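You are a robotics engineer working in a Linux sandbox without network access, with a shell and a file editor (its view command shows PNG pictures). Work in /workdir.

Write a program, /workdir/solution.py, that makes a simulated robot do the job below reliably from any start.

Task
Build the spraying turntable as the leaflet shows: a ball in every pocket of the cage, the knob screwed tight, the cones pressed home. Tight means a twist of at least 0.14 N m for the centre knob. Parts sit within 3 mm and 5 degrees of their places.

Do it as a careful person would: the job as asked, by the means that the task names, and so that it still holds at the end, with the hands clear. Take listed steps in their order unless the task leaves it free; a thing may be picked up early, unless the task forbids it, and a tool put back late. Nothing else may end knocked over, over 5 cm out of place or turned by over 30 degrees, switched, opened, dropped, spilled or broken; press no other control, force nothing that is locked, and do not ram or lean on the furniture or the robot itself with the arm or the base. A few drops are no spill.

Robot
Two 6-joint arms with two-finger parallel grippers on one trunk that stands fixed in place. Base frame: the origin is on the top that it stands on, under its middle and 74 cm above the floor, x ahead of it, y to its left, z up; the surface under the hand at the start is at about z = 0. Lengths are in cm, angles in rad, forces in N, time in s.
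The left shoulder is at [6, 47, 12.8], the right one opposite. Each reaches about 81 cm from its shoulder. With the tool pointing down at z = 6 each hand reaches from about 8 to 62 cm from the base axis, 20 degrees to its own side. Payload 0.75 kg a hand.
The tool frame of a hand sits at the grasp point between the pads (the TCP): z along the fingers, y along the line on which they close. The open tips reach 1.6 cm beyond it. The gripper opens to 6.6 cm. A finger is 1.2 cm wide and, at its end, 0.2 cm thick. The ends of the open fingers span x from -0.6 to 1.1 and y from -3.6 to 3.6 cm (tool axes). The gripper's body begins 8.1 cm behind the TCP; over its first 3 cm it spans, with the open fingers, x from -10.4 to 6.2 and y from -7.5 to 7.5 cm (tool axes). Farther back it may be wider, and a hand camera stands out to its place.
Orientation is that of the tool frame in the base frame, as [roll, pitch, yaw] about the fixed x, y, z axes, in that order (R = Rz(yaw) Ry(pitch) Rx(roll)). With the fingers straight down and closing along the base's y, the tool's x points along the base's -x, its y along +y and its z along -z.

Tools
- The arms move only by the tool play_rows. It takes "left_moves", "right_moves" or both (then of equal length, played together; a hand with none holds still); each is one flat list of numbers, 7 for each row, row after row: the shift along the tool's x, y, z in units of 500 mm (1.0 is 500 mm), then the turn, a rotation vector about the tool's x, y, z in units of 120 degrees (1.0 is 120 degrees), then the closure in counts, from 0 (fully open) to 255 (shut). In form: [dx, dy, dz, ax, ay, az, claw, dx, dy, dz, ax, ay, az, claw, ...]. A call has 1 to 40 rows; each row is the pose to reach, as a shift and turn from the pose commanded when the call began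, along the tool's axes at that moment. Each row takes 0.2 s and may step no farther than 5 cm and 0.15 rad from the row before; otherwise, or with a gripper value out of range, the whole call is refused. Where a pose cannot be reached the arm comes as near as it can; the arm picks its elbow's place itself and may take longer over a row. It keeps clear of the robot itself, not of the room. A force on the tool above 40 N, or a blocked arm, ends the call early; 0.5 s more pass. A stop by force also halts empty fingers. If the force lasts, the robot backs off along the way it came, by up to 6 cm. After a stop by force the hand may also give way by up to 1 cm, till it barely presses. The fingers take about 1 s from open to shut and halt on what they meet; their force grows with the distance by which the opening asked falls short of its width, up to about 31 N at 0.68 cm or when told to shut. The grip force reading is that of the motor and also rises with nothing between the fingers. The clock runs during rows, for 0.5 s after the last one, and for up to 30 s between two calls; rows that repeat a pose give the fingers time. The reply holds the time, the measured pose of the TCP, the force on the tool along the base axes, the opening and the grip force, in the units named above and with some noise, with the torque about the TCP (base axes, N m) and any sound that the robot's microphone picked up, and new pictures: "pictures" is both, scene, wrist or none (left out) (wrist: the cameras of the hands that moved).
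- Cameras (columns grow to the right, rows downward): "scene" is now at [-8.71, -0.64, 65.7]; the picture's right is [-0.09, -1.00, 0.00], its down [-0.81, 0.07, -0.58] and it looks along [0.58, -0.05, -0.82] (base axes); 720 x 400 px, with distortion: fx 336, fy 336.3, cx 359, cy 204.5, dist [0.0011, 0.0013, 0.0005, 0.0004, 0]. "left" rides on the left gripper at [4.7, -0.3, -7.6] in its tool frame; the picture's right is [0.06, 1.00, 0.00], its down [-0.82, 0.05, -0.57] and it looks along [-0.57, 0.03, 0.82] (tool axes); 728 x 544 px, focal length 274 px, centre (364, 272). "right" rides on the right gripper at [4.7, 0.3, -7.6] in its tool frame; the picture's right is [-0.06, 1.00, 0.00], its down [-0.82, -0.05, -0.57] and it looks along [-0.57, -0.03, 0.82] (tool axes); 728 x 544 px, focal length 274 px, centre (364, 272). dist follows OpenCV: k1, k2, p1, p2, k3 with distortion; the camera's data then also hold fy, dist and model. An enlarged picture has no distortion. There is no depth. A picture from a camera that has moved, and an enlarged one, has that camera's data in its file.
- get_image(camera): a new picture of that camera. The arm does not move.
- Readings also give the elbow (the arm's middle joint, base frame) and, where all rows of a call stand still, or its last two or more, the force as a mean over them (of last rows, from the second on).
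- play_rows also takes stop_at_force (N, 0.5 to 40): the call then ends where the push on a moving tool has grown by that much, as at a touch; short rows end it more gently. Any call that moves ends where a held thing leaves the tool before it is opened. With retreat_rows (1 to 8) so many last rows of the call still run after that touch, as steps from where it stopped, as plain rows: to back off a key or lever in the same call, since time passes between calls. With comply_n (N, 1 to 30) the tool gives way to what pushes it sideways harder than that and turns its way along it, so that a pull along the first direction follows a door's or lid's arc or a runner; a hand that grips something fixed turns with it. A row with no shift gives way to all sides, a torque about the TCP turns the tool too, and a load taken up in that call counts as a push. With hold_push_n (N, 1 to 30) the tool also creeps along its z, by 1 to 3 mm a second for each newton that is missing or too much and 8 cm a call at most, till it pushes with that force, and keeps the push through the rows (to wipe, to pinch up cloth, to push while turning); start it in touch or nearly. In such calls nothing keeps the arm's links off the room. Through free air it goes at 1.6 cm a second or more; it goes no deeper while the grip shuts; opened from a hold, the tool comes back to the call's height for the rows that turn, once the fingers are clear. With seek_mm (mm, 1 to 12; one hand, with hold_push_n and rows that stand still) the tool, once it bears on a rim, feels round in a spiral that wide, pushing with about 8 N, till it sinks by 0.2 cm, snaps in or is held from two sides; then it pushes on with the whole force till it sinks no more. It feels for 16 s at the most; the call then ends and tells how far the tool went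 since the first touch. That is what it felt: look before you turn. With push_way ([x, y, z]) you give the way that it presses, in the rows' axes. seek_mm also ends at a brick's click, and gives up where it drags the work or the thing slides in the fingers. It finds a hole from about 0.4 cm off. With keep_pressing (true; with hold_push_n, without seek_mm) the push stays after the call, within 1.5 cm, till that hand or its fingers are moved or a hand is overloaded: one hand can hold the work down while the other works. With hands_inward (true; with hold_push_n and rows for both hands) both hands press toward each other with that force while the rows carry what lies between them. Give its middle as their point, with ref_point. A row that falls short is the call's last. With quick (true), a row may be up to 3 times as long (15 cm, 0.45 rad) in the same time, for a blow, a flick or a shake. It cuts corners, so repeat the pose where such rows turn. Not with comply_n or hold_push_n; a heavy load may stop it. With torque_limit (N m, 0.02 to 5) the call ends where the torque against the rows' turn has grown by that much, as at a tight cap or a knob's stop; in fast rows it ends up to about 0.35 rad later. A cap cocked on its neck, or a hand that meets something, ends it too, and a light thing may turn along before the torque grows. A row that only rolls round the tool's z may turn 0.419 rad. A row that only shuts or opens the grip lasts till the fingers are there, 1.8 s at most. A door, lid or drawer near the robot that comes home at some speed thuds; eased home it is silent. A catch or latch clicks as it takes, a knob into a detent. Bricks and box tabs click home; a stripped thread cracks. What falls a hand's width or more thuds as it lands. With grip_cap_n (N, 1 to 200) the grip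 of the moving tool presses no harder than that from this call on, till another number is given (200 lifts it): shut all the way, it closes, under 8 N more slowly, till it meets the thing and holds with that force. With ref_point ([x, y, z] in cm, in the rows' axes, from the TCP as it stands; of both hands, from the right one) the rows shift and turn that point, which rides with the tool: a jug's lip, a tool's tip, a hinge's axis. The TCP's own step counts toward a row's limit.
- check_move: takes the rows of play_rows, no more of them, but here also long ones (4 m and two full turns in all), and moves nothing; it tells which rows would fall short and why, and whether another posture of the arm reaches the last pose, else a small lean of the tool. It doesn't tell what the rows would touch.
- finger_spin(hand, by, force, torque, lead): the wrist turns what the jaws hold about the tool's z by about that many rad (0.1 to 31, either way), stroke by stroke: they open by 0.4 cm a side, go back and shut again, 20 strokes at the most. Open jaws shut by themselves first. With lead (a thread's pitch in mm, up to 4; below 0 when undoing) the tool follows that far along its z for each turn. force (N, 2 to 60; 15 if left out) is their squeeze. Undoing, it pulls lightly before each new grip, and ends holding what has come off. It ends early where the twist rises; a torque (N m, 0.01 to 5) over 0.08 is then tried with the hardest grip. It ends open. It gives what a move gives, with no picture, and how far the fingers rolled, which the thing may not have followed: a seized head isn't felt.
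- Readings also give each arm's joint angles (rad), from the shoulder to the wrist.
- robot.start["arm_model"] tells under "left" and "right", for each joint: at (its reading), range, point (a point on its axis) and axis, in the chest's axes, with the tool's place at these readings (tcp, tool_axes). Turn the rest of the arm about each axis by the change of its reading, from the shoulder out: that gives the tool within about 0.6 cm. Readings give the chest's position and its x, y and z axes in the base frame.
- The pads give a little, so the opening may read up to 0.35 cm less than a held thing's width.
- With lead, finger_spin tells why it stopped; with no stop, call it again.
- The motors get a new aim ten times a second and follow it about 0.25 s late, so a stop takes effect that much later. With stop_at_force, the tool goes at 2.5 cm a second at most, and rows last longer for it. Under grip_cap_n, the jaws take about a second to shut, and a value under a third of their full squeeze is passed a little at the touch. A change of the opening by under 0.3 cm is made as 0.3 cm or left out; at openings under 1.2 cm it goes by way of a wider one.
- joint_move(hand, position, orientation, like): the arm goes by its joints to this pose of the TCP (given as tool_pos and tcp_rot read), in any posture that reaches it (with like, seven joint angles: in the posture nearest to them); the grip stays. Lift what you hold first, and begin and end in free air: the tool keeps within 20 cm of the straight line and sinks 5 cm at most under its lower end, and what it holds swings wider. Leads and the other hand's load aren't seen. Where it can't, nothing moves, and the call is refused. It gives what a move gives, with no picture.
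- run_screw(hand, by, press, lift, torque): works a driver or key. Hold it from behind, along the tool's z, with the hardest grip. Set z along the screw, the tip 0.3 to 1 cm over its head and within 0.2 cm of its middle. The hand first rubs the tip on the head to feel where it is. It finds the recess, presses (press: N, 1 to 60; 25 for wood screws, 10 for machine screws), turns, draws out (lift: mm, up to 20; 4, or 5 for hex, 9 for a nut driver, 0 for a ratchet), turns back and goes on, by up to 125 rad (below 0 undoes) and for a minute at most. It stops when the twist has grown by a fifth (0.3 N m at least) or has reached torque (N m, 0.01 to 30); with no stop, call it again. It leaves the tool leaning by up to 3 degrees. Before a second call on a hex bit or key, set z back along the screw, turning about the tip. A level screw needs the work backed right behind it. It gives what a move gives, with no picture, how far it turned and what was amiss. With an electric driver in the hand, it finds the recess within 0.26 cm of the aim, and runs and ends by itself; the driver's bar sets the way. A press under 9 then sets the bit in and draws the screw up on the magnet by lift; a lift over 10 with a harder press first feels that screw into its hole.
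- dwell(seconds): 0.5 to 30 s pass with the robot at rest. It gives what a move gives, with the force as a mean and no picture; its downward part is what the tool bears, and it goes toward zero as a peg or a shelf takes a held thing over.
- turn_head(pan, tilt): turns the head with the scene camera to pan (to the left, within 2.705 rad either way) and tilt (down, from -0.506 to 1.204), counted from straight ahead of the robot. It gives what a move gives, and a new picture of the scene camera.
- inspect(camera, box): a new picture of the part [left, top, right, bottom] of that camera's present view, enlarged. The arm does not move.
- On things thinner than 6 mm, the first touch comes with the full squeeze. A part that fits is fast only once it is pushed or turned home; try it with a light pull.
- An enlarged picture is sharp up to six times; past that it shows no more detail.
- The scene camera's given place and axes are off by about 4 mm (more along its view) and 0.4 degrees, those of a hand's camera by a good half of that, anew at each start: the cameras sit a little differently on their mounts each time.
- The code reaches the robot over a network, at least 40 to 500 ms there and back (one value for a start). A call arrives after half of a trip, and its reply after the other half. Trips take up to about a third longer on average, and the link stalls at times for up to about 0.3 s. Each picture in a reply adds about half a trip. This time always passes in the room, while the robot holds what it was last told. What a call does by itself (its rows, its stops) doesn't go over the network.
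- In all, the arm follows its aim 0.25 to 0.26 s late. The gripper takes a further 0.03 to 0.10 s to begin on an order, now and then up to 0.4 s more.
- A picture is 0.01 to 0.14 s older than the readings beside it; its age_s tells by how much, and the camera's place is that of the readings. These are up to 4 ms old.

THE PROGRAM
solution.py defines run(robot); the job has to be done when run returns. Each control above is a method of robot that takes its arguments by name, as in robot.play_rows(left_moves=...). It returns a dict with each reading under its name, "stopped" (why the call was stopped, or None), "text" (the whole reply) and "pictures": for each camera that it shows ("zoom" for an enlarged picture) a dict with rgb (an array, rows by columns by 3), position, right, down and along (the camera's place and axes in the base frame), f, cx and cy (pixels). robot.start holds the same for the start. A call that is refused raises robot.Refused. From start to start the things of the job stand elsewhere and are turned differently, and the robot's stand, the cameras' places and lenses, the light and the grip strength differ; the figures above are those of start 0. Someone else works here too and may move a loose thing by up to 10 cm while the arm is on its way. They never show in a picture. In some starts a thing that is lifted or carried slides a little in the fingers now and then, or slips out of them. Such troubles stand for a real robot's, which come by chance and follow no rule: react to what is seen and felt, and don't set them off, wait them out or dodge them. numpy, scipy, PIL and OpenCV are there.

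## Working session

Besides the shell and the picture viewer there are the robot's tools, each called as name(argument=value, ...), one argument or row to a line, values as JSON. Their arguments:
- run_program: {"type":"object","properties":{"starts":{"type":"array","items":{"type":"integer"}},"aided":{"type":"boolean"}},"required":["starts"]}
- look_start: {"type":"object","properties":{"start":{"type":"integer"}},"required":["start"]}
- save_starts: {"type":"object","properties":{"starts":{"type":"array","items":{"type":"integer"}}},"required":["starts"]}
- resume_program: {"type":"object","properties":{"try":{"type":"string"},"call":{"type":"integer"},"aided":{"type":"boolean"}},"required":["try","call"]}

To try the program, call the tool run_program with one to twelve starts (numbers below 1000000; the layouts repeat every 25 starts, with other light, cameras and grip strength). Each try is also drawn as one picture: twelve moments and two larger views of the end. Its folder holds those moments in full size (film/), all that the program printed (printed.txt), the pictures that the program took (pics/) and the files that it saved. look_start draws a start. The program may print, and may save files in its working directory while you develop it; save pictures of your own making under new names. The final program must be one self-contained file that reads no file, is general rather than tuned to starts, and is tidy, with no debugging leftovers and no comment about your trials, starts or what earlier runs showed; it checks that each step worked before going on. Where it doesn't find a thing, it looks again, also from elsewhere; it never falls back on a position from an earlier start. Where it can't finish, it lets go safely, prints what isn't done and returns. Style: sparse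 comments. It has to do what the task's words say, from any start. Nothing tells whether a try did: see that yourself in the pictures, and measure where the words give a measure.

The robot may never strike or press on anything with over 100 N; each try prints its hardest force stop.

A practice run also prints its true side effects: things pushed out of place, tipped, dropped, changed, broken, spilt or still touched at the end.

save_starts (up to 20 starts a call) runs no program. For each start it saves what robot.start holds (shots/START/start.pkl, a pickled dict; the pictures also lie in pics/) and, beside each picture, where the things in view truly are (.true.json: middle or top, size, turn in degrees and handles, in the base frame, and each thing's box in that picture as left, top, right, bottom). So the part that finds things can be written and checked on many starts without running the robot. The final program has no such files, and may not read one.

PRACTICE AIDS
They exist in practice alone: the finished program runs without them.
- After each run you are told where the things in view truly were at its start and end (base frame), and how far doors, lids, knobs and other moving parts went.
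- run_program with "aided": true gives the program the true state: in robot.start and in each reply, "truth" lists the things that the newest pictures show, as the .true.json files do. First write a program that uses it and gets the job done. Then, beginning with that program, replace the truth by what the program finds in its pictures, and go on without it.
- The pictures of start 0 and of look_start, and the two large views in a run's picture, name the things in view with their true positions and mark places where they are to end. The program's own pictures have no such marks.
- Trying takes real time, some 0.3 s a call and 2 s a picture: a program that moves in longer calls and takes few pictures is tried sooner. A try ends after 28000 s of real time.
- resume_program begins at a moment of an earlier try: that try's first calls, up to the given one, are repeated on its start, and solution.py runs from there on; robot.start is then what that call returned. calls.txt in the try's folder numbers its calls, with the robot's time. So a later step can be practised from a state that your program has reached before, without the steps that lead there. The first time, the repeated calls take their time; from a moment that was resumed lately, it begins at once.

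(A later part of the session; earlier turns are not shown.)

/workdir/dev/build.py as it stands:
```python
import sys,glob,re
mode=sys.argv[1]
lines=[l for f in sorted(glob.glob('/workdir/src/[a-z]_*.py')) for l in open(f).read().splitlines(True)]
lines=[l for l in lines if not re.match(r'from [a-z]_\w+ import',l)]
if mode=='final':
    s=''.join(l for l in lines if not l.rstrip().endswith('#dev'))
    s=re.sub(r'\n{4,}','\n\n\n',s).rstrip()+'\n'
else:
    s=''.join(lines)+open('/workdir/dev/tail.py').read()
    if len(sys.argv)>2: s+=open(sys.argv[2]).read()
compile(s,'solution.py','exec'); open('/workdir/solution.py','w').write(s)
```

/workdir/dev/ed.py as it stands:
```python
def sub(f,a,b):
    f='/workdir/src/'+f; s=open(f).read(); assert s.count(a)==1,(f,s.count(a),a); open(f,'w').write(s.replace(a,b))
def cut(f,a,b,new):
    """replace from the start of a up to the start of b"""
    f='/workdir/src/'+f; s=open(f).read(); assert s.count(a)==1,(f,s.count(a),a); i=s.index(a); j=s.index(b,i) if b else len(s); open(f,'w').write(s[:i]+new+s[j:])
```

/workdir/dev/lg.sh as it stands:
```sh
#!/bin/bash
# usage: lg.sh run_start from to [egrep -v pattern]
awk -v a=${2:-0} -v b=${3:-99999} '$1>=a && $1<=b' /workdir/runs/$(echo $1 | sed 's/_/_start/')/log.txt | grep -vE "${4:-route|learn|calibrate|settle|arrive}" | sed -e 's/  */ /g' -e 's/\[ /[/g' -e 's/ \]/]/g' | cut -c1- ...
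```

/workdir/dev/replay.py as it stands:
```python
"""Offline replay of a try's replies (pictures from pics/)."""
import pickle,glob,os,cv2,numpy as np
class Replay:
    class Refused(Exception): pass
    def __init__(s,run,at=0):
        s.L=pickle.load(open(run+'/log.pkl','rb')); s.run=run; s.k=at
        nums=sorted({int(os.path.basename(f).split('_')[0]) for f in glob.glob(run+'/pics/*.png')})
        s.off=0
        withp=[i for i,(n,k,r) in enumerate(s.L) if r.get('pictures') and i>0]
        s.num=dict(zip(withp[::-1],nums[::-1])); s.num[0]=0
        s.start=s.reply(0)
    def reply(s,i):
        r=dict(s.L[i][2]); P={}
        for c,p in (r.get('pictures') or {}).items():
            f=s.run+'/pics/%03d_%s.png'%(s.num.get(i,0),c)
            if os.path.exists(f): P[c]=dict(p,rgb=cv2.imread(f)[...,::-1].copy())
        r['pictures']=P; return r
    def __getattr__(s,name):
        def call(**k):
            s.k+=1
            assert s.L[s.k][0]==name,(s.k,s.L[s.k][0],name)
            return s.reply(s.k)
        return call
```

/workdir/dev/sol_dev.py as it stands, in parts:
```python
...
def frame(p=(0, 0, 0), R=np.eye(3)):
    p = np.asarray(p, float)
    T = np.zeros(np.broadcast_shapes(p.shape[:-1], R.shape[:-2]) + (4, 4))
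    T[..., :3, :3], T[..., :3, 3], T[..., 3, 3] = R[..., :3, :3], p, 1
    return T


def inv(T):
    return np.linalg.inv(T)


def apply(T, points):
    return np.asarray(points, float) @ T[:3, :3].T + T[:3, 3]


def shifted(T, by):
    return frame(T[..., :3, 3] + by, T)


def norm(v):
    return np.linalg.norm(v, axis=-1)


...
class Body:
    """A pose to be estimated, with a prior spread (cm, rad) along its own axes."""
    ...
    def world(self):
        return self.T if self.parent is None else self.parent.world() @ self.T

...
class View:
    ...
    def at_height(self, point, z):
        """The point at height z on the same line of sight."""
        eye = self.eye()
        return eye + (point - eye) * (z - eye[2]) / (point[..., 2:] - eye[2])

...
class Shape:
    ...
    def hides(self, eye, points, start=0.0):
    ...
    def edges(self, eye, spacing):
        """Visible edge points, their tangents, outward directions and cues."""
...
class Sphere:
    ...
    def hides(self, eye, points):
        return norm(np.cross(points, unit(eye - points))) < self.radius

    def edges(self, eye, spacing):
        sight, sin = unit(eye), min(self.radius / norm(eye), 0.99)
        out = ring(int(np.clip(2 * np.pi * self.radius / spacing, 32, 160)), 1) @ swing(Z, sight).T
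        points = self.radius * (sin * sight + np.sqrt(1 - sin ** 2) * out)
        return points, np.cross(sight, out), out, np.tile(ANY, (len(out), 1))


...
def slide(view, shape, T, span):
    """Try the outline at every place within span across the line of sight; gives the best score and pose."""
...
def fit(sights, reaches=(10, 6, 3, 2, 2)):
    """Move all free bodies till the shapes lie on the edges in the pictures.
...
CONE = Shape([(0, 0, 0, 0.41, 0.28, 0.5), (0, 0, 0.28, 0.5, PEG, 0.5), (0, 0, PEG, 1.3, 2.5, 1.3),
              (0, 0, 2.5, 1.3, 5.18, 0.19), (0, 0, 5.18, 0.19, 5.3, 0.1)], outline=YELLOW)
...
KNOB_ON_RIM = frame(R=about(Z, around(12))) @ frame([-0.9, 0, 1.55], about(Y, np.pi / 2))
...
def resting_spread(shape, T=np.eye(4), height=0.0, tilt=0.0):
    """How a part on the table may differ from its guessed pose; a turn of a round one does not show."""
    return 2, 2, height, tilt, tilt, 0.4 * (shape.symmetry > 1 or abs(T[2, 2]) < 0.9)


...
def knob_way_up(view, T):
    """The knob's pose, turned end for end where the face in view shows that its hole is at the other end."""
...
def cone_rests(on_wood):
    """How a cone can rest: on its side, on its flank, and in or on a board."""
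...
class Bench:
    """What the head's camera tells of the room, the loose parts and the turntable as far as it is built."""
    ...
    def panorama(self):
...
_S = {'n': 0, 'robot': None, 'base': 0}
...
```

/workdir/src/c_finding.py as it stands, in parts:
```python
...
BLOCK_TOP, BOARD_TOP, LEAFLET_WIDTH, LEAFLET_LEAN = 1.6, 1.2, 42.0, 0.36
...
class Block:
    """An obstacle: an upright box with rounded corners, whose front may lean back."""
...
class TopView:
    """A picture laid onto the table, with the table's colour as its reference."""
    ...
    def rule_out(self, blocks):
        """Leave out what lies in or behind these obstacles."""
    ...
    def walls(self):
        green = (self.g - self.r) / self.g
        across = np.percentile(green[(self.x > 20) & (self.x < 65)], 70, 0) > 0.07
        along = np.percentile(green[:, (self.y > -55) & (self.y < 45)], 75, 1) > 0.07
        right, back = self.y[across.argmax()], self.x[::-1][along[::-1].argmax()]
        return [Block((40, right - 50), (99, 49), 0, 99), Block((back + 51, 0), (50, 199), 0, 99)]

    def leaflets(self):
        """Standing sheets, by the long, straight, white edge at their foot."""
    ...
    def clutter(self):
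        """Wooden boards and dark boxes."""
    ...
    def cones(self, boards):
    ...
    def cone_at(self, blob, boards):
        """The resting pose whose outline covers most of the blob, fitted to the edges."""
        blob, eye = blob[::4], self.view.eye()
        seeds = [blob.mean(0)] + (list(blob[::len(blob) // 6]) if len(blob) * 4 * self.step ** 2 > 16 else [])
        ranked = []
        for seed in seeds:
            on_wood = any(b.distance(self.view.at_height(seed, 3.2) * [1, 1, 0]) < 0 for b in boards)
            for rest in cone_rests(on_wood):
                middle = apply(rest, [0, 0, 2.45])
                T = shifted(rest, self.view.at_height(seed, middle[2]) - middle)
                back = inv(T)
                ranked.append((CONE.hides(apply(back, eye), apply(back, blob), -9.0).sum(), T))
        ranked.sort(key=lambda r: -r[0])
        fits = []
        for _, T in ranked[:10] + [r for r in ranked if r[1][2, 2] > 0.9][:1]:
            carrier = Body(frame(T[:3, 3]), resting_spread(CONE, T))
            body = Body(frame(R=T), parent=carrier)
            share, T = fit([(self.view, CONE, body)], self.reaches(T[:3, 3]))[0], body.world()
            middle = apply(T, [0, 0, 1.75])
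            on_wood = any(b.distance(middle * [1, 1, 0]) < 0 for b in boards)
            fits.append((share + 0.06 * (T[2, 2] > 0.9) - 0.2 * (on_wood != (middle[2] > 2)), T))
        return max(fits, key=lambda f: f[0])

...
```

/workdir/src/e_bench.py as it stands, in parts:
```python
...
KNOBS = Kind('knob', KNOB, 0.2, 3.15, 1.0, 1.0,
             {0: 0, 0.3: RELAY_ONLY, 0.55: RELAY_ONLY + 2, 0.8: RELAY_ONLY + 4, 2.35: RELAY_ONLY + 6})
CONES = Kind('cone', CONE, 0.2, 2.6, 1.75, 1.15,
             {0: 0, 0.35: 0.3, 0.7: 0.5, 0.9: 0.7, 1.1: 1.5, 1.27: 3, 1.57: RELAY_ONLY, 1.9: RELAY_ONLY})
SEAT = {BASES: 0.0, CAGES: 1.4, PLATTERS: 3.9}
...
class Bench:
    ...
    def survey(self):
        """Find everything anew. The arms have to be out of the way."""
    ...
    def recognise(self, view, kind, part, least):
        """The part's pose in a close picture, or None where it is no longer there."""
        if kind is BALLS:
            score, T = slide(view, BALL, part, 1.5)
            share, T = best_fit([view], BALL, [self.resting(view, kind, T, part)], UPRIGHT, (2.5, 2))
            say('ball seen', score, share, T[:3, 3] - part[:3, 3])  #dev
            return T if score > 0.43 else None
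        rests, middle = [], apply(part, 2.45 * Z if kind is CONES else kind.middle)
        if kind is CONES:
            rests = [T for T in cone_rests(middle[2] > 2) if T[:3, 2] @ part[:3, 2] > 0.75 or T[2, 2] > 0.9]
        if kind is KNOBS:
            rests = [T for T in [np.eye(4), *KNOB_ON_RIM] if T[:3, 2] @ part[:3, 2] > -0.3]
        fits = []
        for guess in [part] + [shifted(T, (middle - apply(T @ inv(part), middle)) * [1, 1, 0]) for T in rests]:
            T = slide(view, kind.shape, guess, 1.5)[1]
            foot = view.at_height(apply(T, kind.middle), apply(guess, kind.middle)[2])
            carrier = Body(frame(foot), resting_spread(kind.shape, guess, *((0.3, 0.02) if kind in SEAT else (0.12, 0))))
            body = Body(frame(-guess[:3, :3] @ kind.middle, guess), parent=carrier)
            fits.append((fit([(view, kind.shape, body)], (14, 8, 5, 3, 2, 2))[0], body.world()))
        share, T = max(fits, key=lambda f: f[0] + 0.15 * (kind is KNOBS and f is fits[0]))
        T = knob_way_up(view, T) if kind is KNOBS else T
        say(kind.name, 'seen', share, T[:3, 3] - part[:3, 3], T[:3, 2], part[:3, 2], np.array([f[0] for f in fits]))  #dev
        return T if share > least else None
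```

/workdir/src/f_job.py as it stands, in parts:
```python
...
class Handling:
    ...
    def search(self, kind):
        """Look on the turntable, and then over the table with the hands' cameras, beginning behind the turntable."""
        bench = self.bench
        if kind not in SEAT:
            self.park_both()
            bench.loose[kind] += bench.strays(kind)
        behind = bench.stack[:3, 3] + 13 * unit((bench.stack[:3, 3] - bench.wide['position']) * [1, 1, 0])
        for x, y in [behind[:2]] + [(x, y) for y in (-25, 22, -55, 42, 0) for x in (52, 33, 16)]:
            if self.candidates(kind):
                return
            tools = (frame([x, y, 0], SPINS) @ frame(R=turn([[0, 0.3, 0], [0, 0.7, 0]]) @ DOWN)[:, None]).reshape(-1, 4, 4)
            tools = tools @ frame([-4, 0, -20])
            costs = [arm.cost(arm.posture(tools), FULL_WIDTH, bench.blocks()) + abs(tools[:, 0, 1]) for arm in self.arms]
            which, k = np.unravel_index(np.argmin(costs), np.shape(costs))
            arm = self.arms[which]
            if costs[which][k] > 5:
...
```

```bash
cd /workdir; grep -E "survey" runs/041_start12/log.txt | sed -e 's/  */ /g' -e "s/.*'cone'/cone/" | cut -c1-200; grep -E "^(67[3-9]|68[0-9]|69[0-6]) " runs/041_start12/log.txt | grep -vE "route|arrive|settle|seat|disc" | cut -c1-200; ls runs/041_start12/seen | tail -32 | tr '\n' ' '; grep -E "plan cone|SETBACK" runs/035_start62/log.txt runs/031_start12/log.txt runs/034_start12/log.txt 2>/dev/null| cut -c1-140
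```

```text
cone: array([[ 58.84, -29.68, 2.16], [ 34.67, -17.1 , 2.16], [ 45.05, -3.64, 1.3 ], [ 40.95, -14.6 , 1.3 ]])}
cone: array([[ 34.68, -17.09, 2.16], [ 58.83, -29.71, 2.16], [ 45.05, -3.64, 1.3 ], [ 40.94, -14.6 , 1.3 ]])}
cone: array([[ 34.67, -17.1 , 2.16], [ 45.05, -3.64, 1.3 ], [ 40.95, -14.6 , 1.3 ], [ 58.4 , -30.54, 2.16]])}
cone: array([[ 34.68, -17.09, 2.16], [ 58.83, -29.69, 2.16], [ 45.04, -3.64, 1.3 ], [ 40.96, -14.61, 1.3 ]])}
cone: array([[ 34.67, -17.1 , 2.16], [ 45.05, -3.64, 1.3 ], [ 40.95, -14.59, 1.3 ]])}
cone: array([[ 34.68, -17.1 , 2.16], [ 45.05, -3.64, 1.3 ], [ 58.83, -29.69, 2.16], [ 40.96, -14.61, 1.3 ]])}
cone: array([[ 58.83, -29.68, 2.16], [ 34.68, -17.09, 2.16], [ 45.05, -3.64, 1.3 ], [ 40.96, -14.61, 1.3 ]])}
cone: array([[ 58.83, -29.69, 2.16], [ 34.68, -17.09, 2.16], [ 45.05, -3.64, 1.3 ], [ 40.96, -14.61, 1.3 ]])}
cone: array([[ 45.04, -3.64, 1.3 ], [ 40.95, -14.59, 1.3 ], [ 58.44, -30.44, 2.16]])}
cone: array([], dtype=float64)}
cone: array([[ 62.32, -28.63, 1.3 ]])}
cone: array([[ 58.83, -29.68, 2.16]])}
cone: array([], dtype=float64)}
673 watch 0.85 [ 0.01 -0.07 0. 0. 0. -0. ]
673 survey [26.84 -0.83 3.9 ] {'ball': array([], dtype=float64), 'knob': array([], dtype=float64), 'cone': array([[ 62.32, -28.63, 1.3 ]])}
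673 ===== the cones pressed home
673 ===== cone
673 plan cone 2.33 right [ 62.32 -28.63 1.3 ] lean 1.10 False
675 cone seen 0.34 [-0.05 -0.61 -0.01] [-0.99 -0.11 0. ] [-0.87 -0.49 0. ] [0.26 0.29 0.34 0.11 0.23 0.19 0.18 0.2 ]
675 SETBACK the cone is not where it was 
675 ===== round
685 watch 0.85 [ 0.01 -0.05 0. 0. 0. -0. ]
685 survey [26.84 -0.83 3.9 ] {'ball': array([[35.88, -6.6 , 1.25]]), 'knob': array([], dtype=float64), 'cone': array([[ 58.83, -29.68, 2.16]])}
685 ===== the cones pressed home
685 ===== cone
685 relay inf 27.15
685 plan cone 27.15 right [ 58.83 -29.68 2.16] lean 1.90 [18.2 14. 1.3]
687 cone seen 0.96 [ 0.02 -0.06 -0.07] [ 0.91 0.16 -0.38] [ 0.91 0.14 -0.38] [0.96 0.79 0.46 0.2 0.96 0.96 0.16 0.13]
690 grip 2.44 [-1.37 0.07 0.26]
691 carry 13.77 0 [-0.32 0.25 -0.91]
696 plan cone 1.42 left [18.2 14. 1.3] lean 0.90 False
579_2_take.jpg 592_3_take.jpg 599_4_aim.jpg 599_5_aim.jpg 628_6_strays.jpg 630_7_search.jpg 633_8_search.jpg 635_9_search.jpg 637_0_search.jpg 640_1_search.jpg 642_2_search.jpg 644_3_search.jpg 647_4_search.jpg 649_5_search.jpg 651_6_search.jpg 654_7_search.jpg 656_8_search.jpg 658_9_search.jpg 660_0_search.jpg 662_1_search.jpg 664_2_search.jpg 673_3_seats.jpg 673_4_survey.jpg 675_5_take.jpg 685_6_seats.jpg 685_7_survey.jpg 687_8_take.jpg 700_9_take.jpg 707_0_aim.jpg 707_1_aim.jpg 737_2_seats.jpg 737_3_survey.jpg runs/035_start62/log.txt:227 SETBACK the knob is not where it was 
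runs/035_start62/log.txt:356 plan cone 2.31 right [45.06 -3.6 1.3 ] lean 1.10 False
runs/035_start62/log.txt:390 plan cone 8.19 right [ 41.11 -14.61 1.3 ] lean 1.27 False
runs/035_start62/log.txt:424 plan cone 1.06 right [ 34.81 -17.13 2.15] lean 1.90 [ 14.09 -14.9 1.3 ]
runs/035_start62/log.txt:434 plan cone 1.03 right [ 14.09 -14.9 1.3 ] lean 0.90 False
runs/035_start62/log.txt:470 plan cone 26.94 right [ 59.06 -29.54 2.15] lean 1.90 [18.2 14. 1.3]
runs/035_start62/log.txt:482 plan cone 1.42 left [18.2 14. 1.3] lean 0.90 False
runs/035_start62/log.txt:486 plan cone 2.35 left [17.23 13.52 2.05] lean 1.10 False
```

```bash
cd /workdir; python3 - <<'E'
import cv2,glob,numpy as np
d='runs/041_start12/seen/'
fs=sorted(glob.glob(d+'*survey.jpg'))
ims=[cv2.resize(cv2.imread(f)[60:220,1300:1560],None,fx=1.5,fy=1.5) for f in [fs[-4],fs[-3],fs[-2]]]
b=[cv2.resize(cv2.imread(d+f),(585,437)) for f in ('633_8_search.jpg','675_5_take.jpg')]
cv2.imwrite('m1.png',np.vstack([np.hstack(ims),np.hstack(b)]))
E
```

```text
(no output)
```

View /workdir/m1.png

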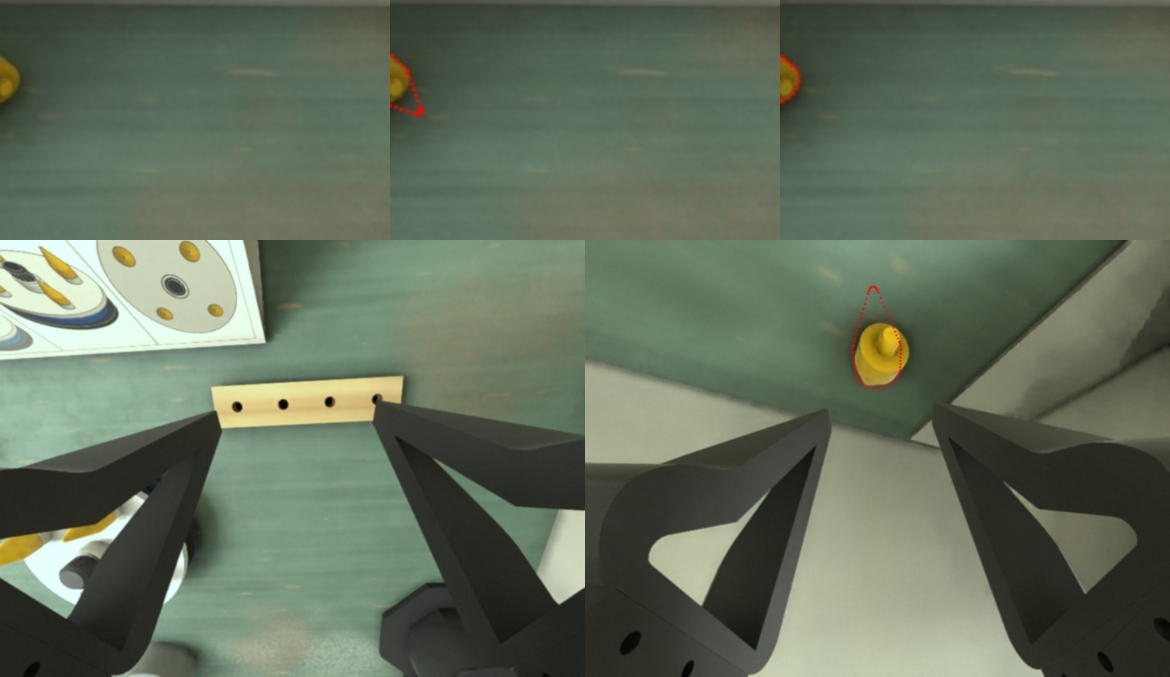

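```bash
cd /workdir; cp dev/sol_dev.py /tmp/sol_old.py; python3 - <<'E' || exit
import sys; sys.path.insert(0,'dev')
from ed import *
sub('c_finding.py','''        """The resting pose whose outline covers most of the blob, fitted to the edges."""
        blob, eye = blob[::4], self.view.eye()
''','''        """The resting pose whose outline covers most of the blob and least beside it, fitted to the edges."""
        blob, eye, beside = blob[::4], self.view.eye(), self.points[::4, ::4][~self.yellow[::4, ::4]]
        points = np.r_[blob, beside[norm(beside - blob.mean(0)) < norm(blob - blob.mean(0)).max() + 3]]
        worth = np.where(np.arange(len(points)) < len(blob), 1, -2)
''')
sub('c_finding.py','''                ranked.append((CONE.hides(apply(back, eye), apply(back, blob), -9.0).sum(), T))
''','''                ranked.append((CONE.hides(apply(back, eye), apply(back, points), -9.0) @ worth, T))
''')
sub('f_job.py','for x in (52, 33, 16)]','for x in (64, 48, 32, 16)]')
E
python3 dev/build.py dev; cp solution.py dev/sol_dev.py; cat > dev/t_cones.py <<'E'
"""cones found in logged surveys against the truth, old and new code"""
import sys,glob,os,re,pickle,time
sys.path[:0]=['/workdir/dev','/tmp']; os.chdir('/tmp')
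import numpy as np, sol_dev as S, sol_old as O
from replay import Replay
from sol_dev import *
S.say=O.say=lambda *a:None; S.show=O.show=lambda *a:None
def truth(r):
    T=r.get('truth') or []; return T['things'] if isinstance(T,dict) else T
tot=np.zeros((2,4))
for run in sorted(sum((glob.glob('/workdir/runs/'+p) for p in sys.argv[2:]),[])):
    R=Replay(run); S._S['robot']=R
    ks=[i for i in range(len(R.L)) if R.L[i][0]=='turn_head' and R.L[i+7][0]=='inspect']
    if not truth(R.L[ks[0]][2]): continue
    for k in eval('ks'+sys.argv[1]):
        b=Bench(R); R.k=k-1
        t=[np.array(x['centre']) for x in truth(R.L[k][2]) if x['name']=='paint cone' and x['centre'][2]<5]
        if not t: continue
        view=b.panorama(); top=TopView(view); room=top.walls(); top.rule_out(room); room+=top.leaflets(); top.rule_out(room[2:]+b.own)
        for x in truth(R.L[k][2]):
            if x['name'] in('ball cage','turntable platter','turntable base'): top.rule_out([Block(x['centre'],(0,0),9.5,x['centre'][2]+1),Block(x['centre'],(0,0),8,2*x['centre'][2])])
        boards=[c for c in top.clutter() if c.top<=BLOCK_TOP]; res=[]
        for i,f in enumerate((O.TopView.cone_at,TopView.cone_at)):
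            top.cone_at=f.__get__(top); t0=time.time(); F=[apply(T,2.7*Z) for T in top.cones(boards)]
            e=[min([norm((c-p)*[1,1,1.5]) for p in F],default=9) for c in t]; tot[i]+=len(t),sum(x>1.2 for x in e),len(F),time.time()-t0; res.append(np.round(e,1))
        if max(res[0].max(),res[1].max())>1.2: print(os.path.basename(run),k,*res,flush=True)
print(tot)
E
(timeout 570 python3 dev/t_cones.py "[:5]" "035_start*" > /tmp/a.txt 2>&1 & timeout 570 python3 dev/t_cones.py "[:4]" "034_start*" "041_start12" > /tmp/b.txt 2>&1; wait); tail -n 22 /tmp/a.txt /tmp/b.txt
```

```text
==> /tmp/a.txt <==
035_start39 3 [ 0.9  0.5 30.3  0.8] [0.9 0.5 0.9 0.8]
035_start39 209 [ 0.9  0.5 30.3  0.8] [0.9 0.5 0.9 0.8]
035_start42 3 [0.8 0.9 0.8 2.3] [0.8 0.9 1.3 0.9]
035_start42 219 [5.8 0.9 0.9 0.9] [5.8 0.9 0.9 0.9]
035_start42 350 [5.8 0.9 0.8 0.9] [5.8 0.9 0.8 0.9]
035_start55 220 [27.6  0.8  1.   0.9] [27.6  0.8  1.   0.9]
035_start55 336 [27.6  0.8  1.   0.9] [27.6  0.8  1.   0.9]
035_start58 3 [1.4 1.4 1.6 1.7] [1.4 1.4 1.6 1.7]
035_start58 64 [1.4 1.6 1.6 1.7] [1.4 1.6 1.6 1.7]
035_start58 187 [1.4 1.4 1.6 1.7] [1.4 1.4 1.6 1.7]
035_start58 204 [1.4 1.6 1.6 1.7] [1.4 1.6 1.6 1.7]
035_start58 233 [22.3  1.6  1.6  1.7] [22.3  1.6  1.6  1.7]
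035_start61 3 [1.  1.6 0.9 1.3] [1.  1.6 0.9 1.3]
035_start61 52 [1.  1.6 0.9 1.3] [1.  1.6 0.9 1.3]
035_start61 83 [1.  1.6 0.9 1.3] [1.  1.6 0.9 1.3]
035_start61 206 [1.  1.6 0.9 1.3] [1.  1.6 0.9 1.3]
035_start61 240 [1.  1.6 0.9 1.3] [1.  1.6 0.9 1.3]
[[240.    38.   233.    17.71]
 [240.    36.   235.    18.08]]

==> /tmp/b.txt <==
034_start0 224 [ 0.7  0.6 25.1  0.8] [0.7 0.6 2.1 0.8]
034_start1 3 [0.5 0.5 0.7 1.3] [0.5 0.5 0.7 1.3]
034_start1 66 [0.5 0.5 0.7 1.3] [0.5 0.5 0.7 1.3]
034_start1 204 [0.5 0.9 0.7 1.3] [0.5 0.9 0.7 1.3]
034_start1 234 [0.5 0.5 0.7 1.3] [0.5 0.5 0.7 1.3]
034_start14 63 [ 0.9  0.4 29.   0.9] [0.9 0.4 0.7 0.9]
034_start14 212 [0.9 0.4 2.2 0.9] [0.9 0.4 0.7 0.9]
034_start16 3 [2.4 2.2 2.5 2.3] [2.4 2.2 2.5 2.3]
034_start16 52 [2.4 2.2 2.5 2.3] [2.4 2.2 2.5 2.3]
034_start16 60 [2.4 2.2 2.5 2.3] [2.4 2.2 2.5 2.3]
034_start16 68 [2.4 2.2 2.5 2.3] [2.4 2.2 2.5 2.3]
034_start17 219 [6.8 0.4 0.5 0.4] [6.8 0.4 0.5 0.4]
[[208.    24.   205.    15.21]
 [208.    22.   207.    16.32]]
```

```bash
cd /workdir; python3 - <<'E' || exit
import sys; sys.path.insert(0,'dev')
from ed import *
cut('e_bench.py','''        rests, middle = [], apply(part''','''        T = knob_way_up(view, T) if''','''        rests, middle = [], apply(part, 2.45 * Z if kind is CONES else kind.middle)
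        if kind is CONES:
            rests = cone_rests(middle[2] > 2)
        if kind is KNOBS:
            rests = [T for T in [np.eye(4), *KNOB_ON_RIM] if T[:3, 2] @ part[:3, 2] > -0.3]
        fits = []
        for guess in [part] + [shifted(T, (middle - apply(T @ inv(part), middle)) * [1, 1, 0]) for T in rests]:
            if kind is CONES and max(guess[:3, 2] @ part[:3, 2], guess[2, 2]) < 0.75 and max(f[0] for f in fits) > 0.6:
                continue
            T = slide(view, kind.shape, guess, 1.5)[1]
            foot = view.at_height(apply(T, kind.middle), apply(guess, kind.middle)[2])
            carrier = Body(frame(foot), resting_spread(kind.shape, guess, *((0.3, 0.02) if kind in SEAT else (0.12, 0))))
            body = Body(frame(-guess[:3, :3] @ kind.middle, guess), parent=carrier)
            fits.append((fit([(view, kind.shape, body)], (14, 8, 5, 3, 2, 2))[0], body.world()))
        share, T = max(fits, key=lambda f: f[0] + 0.15 * (kind is KNOBS and f is fits[0]))
''')
E
python3 dev/build.py dev; cp solution.py dev/sol_dev.py; cat > /tmp/t1.py <<'E'
import sys,os,time
sys.path.insert(0,'/workdir/dev'); os.chdir('/tmp')
import numpy as np, sol_dev as S
from replay import Replay
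from sol_dev import *
S.say=lambda *a:print(*a)
E
grep -nE "SETBACK|knob on|SLID|=====.*(knob|cones)" runs/041_start4/log.txt runs/041_start12/log.txt | cut -c14-150 | tail -32; W=160 dev/lg.sh 041_4 339 368 | head -30
```

```text
t4/log.txt:119:87 SETBACK spoiled 
t4/log.txt:257:223 SETBACK the left arm stopped in row 12 (left hand): the force on the tool passed its limit at 55 N (the readings are f
t4/log.txt:279:234 SETBACK the left arm stopped in row 11 (left hand): the force on the tool passed its limit at 40 N (the readings are f
t4/log.txt:301:245 SETBACK the left arm stopped in row 12 (left hand): the force on the tool passed its limit at 50 N (the readings are f
t4/log.txt:378:312 ===== the knob screwed tight
t4/log.txt:389:323 SETBACK spoiled 
t4/log.txt:401:332 ===== the knob screwed tight
t4/log.txt:427:363 knob on [-0.97 -0.75 -4.19] [-10.31 2.4 -4.56]
t4/log.txt:431:368 SETBACK the knob has not taken the thread 
t4/log.txt:443:378 ===== the knob screwed tight
t4/log.txt:466:399 knob on [-0.12 0.04 -0.1 ] [-0.18 0.35 2.32]
t4/log.txt:511:495 ===== the cones pressed home
t4/log.txt:515:497 SETBACK spoiled 
t4/log.txt:527:507 ===== the cones pressed home
t12/log.txt:132:97 SETBACK spoiled 
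t12/log.txt:307:269 ===== the knob screwed tight
t12/log.txt:319:281 SETBACK spoiled 
t12/log.txt:331:290 ===== the knob screwed tight
t12/log.txt:357:321 knob on [-0.08 -1.98 -5.31] [-12.29 2.19 -4.43]
t12/log.txt:361:326 SETBACK the knob has not taken the thread 
t12/log.txt:373:336 ===== the knob screwed tight
t12/log.txt:399:360 knob on [-0.1 0.01 -0.1 ] [0.12 0.14 2.61]
t12/log.txt:451:463 ===== the cones pressed home
t12/log.txt:459:473 SETBACK spoiled 
t12/log.txt:471:482 ===== the cones pressed home
t12/log.txt:552:561 SETBACK no hand can get at the cone 
t12/log.txt:564:570 ===== the cones pressed home
t12/log.txt:667:664 SETBACK no loose cone is to be found 
t12/log.txt:679:673 ===== the cones pressed home
t12/log.txt:685:675 SETBACK the cone is not where it was 
t12/log.txt:697:685 ===== the cones pressed home
339 plan knob 0.70 right [32.1 -13.02 4.8] lean 0.00 False
341 hole 0.95 0.93902415
341 knob seen 0.98 [0.02 -0.01 -0.05] [0. 0. 1.] [0. 0. 1.] [0.98 0.32 0.4 0.42 0.22 0.33 0.38 0.37 0.35 0.44 0.29 0.33 0.33 0.31]
344 grip 2.95 [-0.02 0.06 1.84]
345 carry 0.00 0 [-0. -0. -1.]
349 watch 0.61 [-0.37 0.31 0. 0. 0. -0.2]
350 slides [0.76 0.22 0.21 0.78 0.41 0.19 0.24 0.26 0.12 0.77 0.26 0.53]
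350 aim [0.56 0.64 0.76 0.63] hand [0.11 -0.38 -0.19 0.08 0.09 -0.08] stack [-0.01 0.08 0.25 -0.03 -0. -0.03] grip [0.01 -0. 0.17 -0.01 -1.68 0.]
356 hover [0.76 0.06 -3.86]
357 enter -0.10 [0.51 -0.44 -0.29] [-1.8 -3.9 0.8]
358 press 5 [-3.1 -4.4 8.6] [0.35 -0.85 0.1] [0.33 -0.75 -0.38 -4.5 3.16 0.37] 2.95 
361 press -5 [1.8 4.9 -2.4] [-0.97 -0.75 -4.19] [3.7 10.49 0.84 -5.18 1.81 7.73] 2.95 
362 watch 0.69 [0.06 -0.18 0. 0. 0. -0.]
363 slides [0.6 0.21 0.16 0.37 0.34 0.28 0.16 0.28 0.25 0.56 0.24 0.37]
363 aim [0.63 0.72 0.65 0.37] hand [0.33 -0.16 -0.45 -0.03 0.01 0.07] stack [0.05 0.17 0.29 -0.12 0.03 0.03] grip [-0.21 0.09 -0.56 0.09 1.73 0.]
363 knob on [-0.97 -0.75 -4.19] [-10.31 2.4 -4.56]
364 carry 2.38 0 [0. 0. -1.]
368 SETBACK the knob has not taken the thread 
368 ===== round
```

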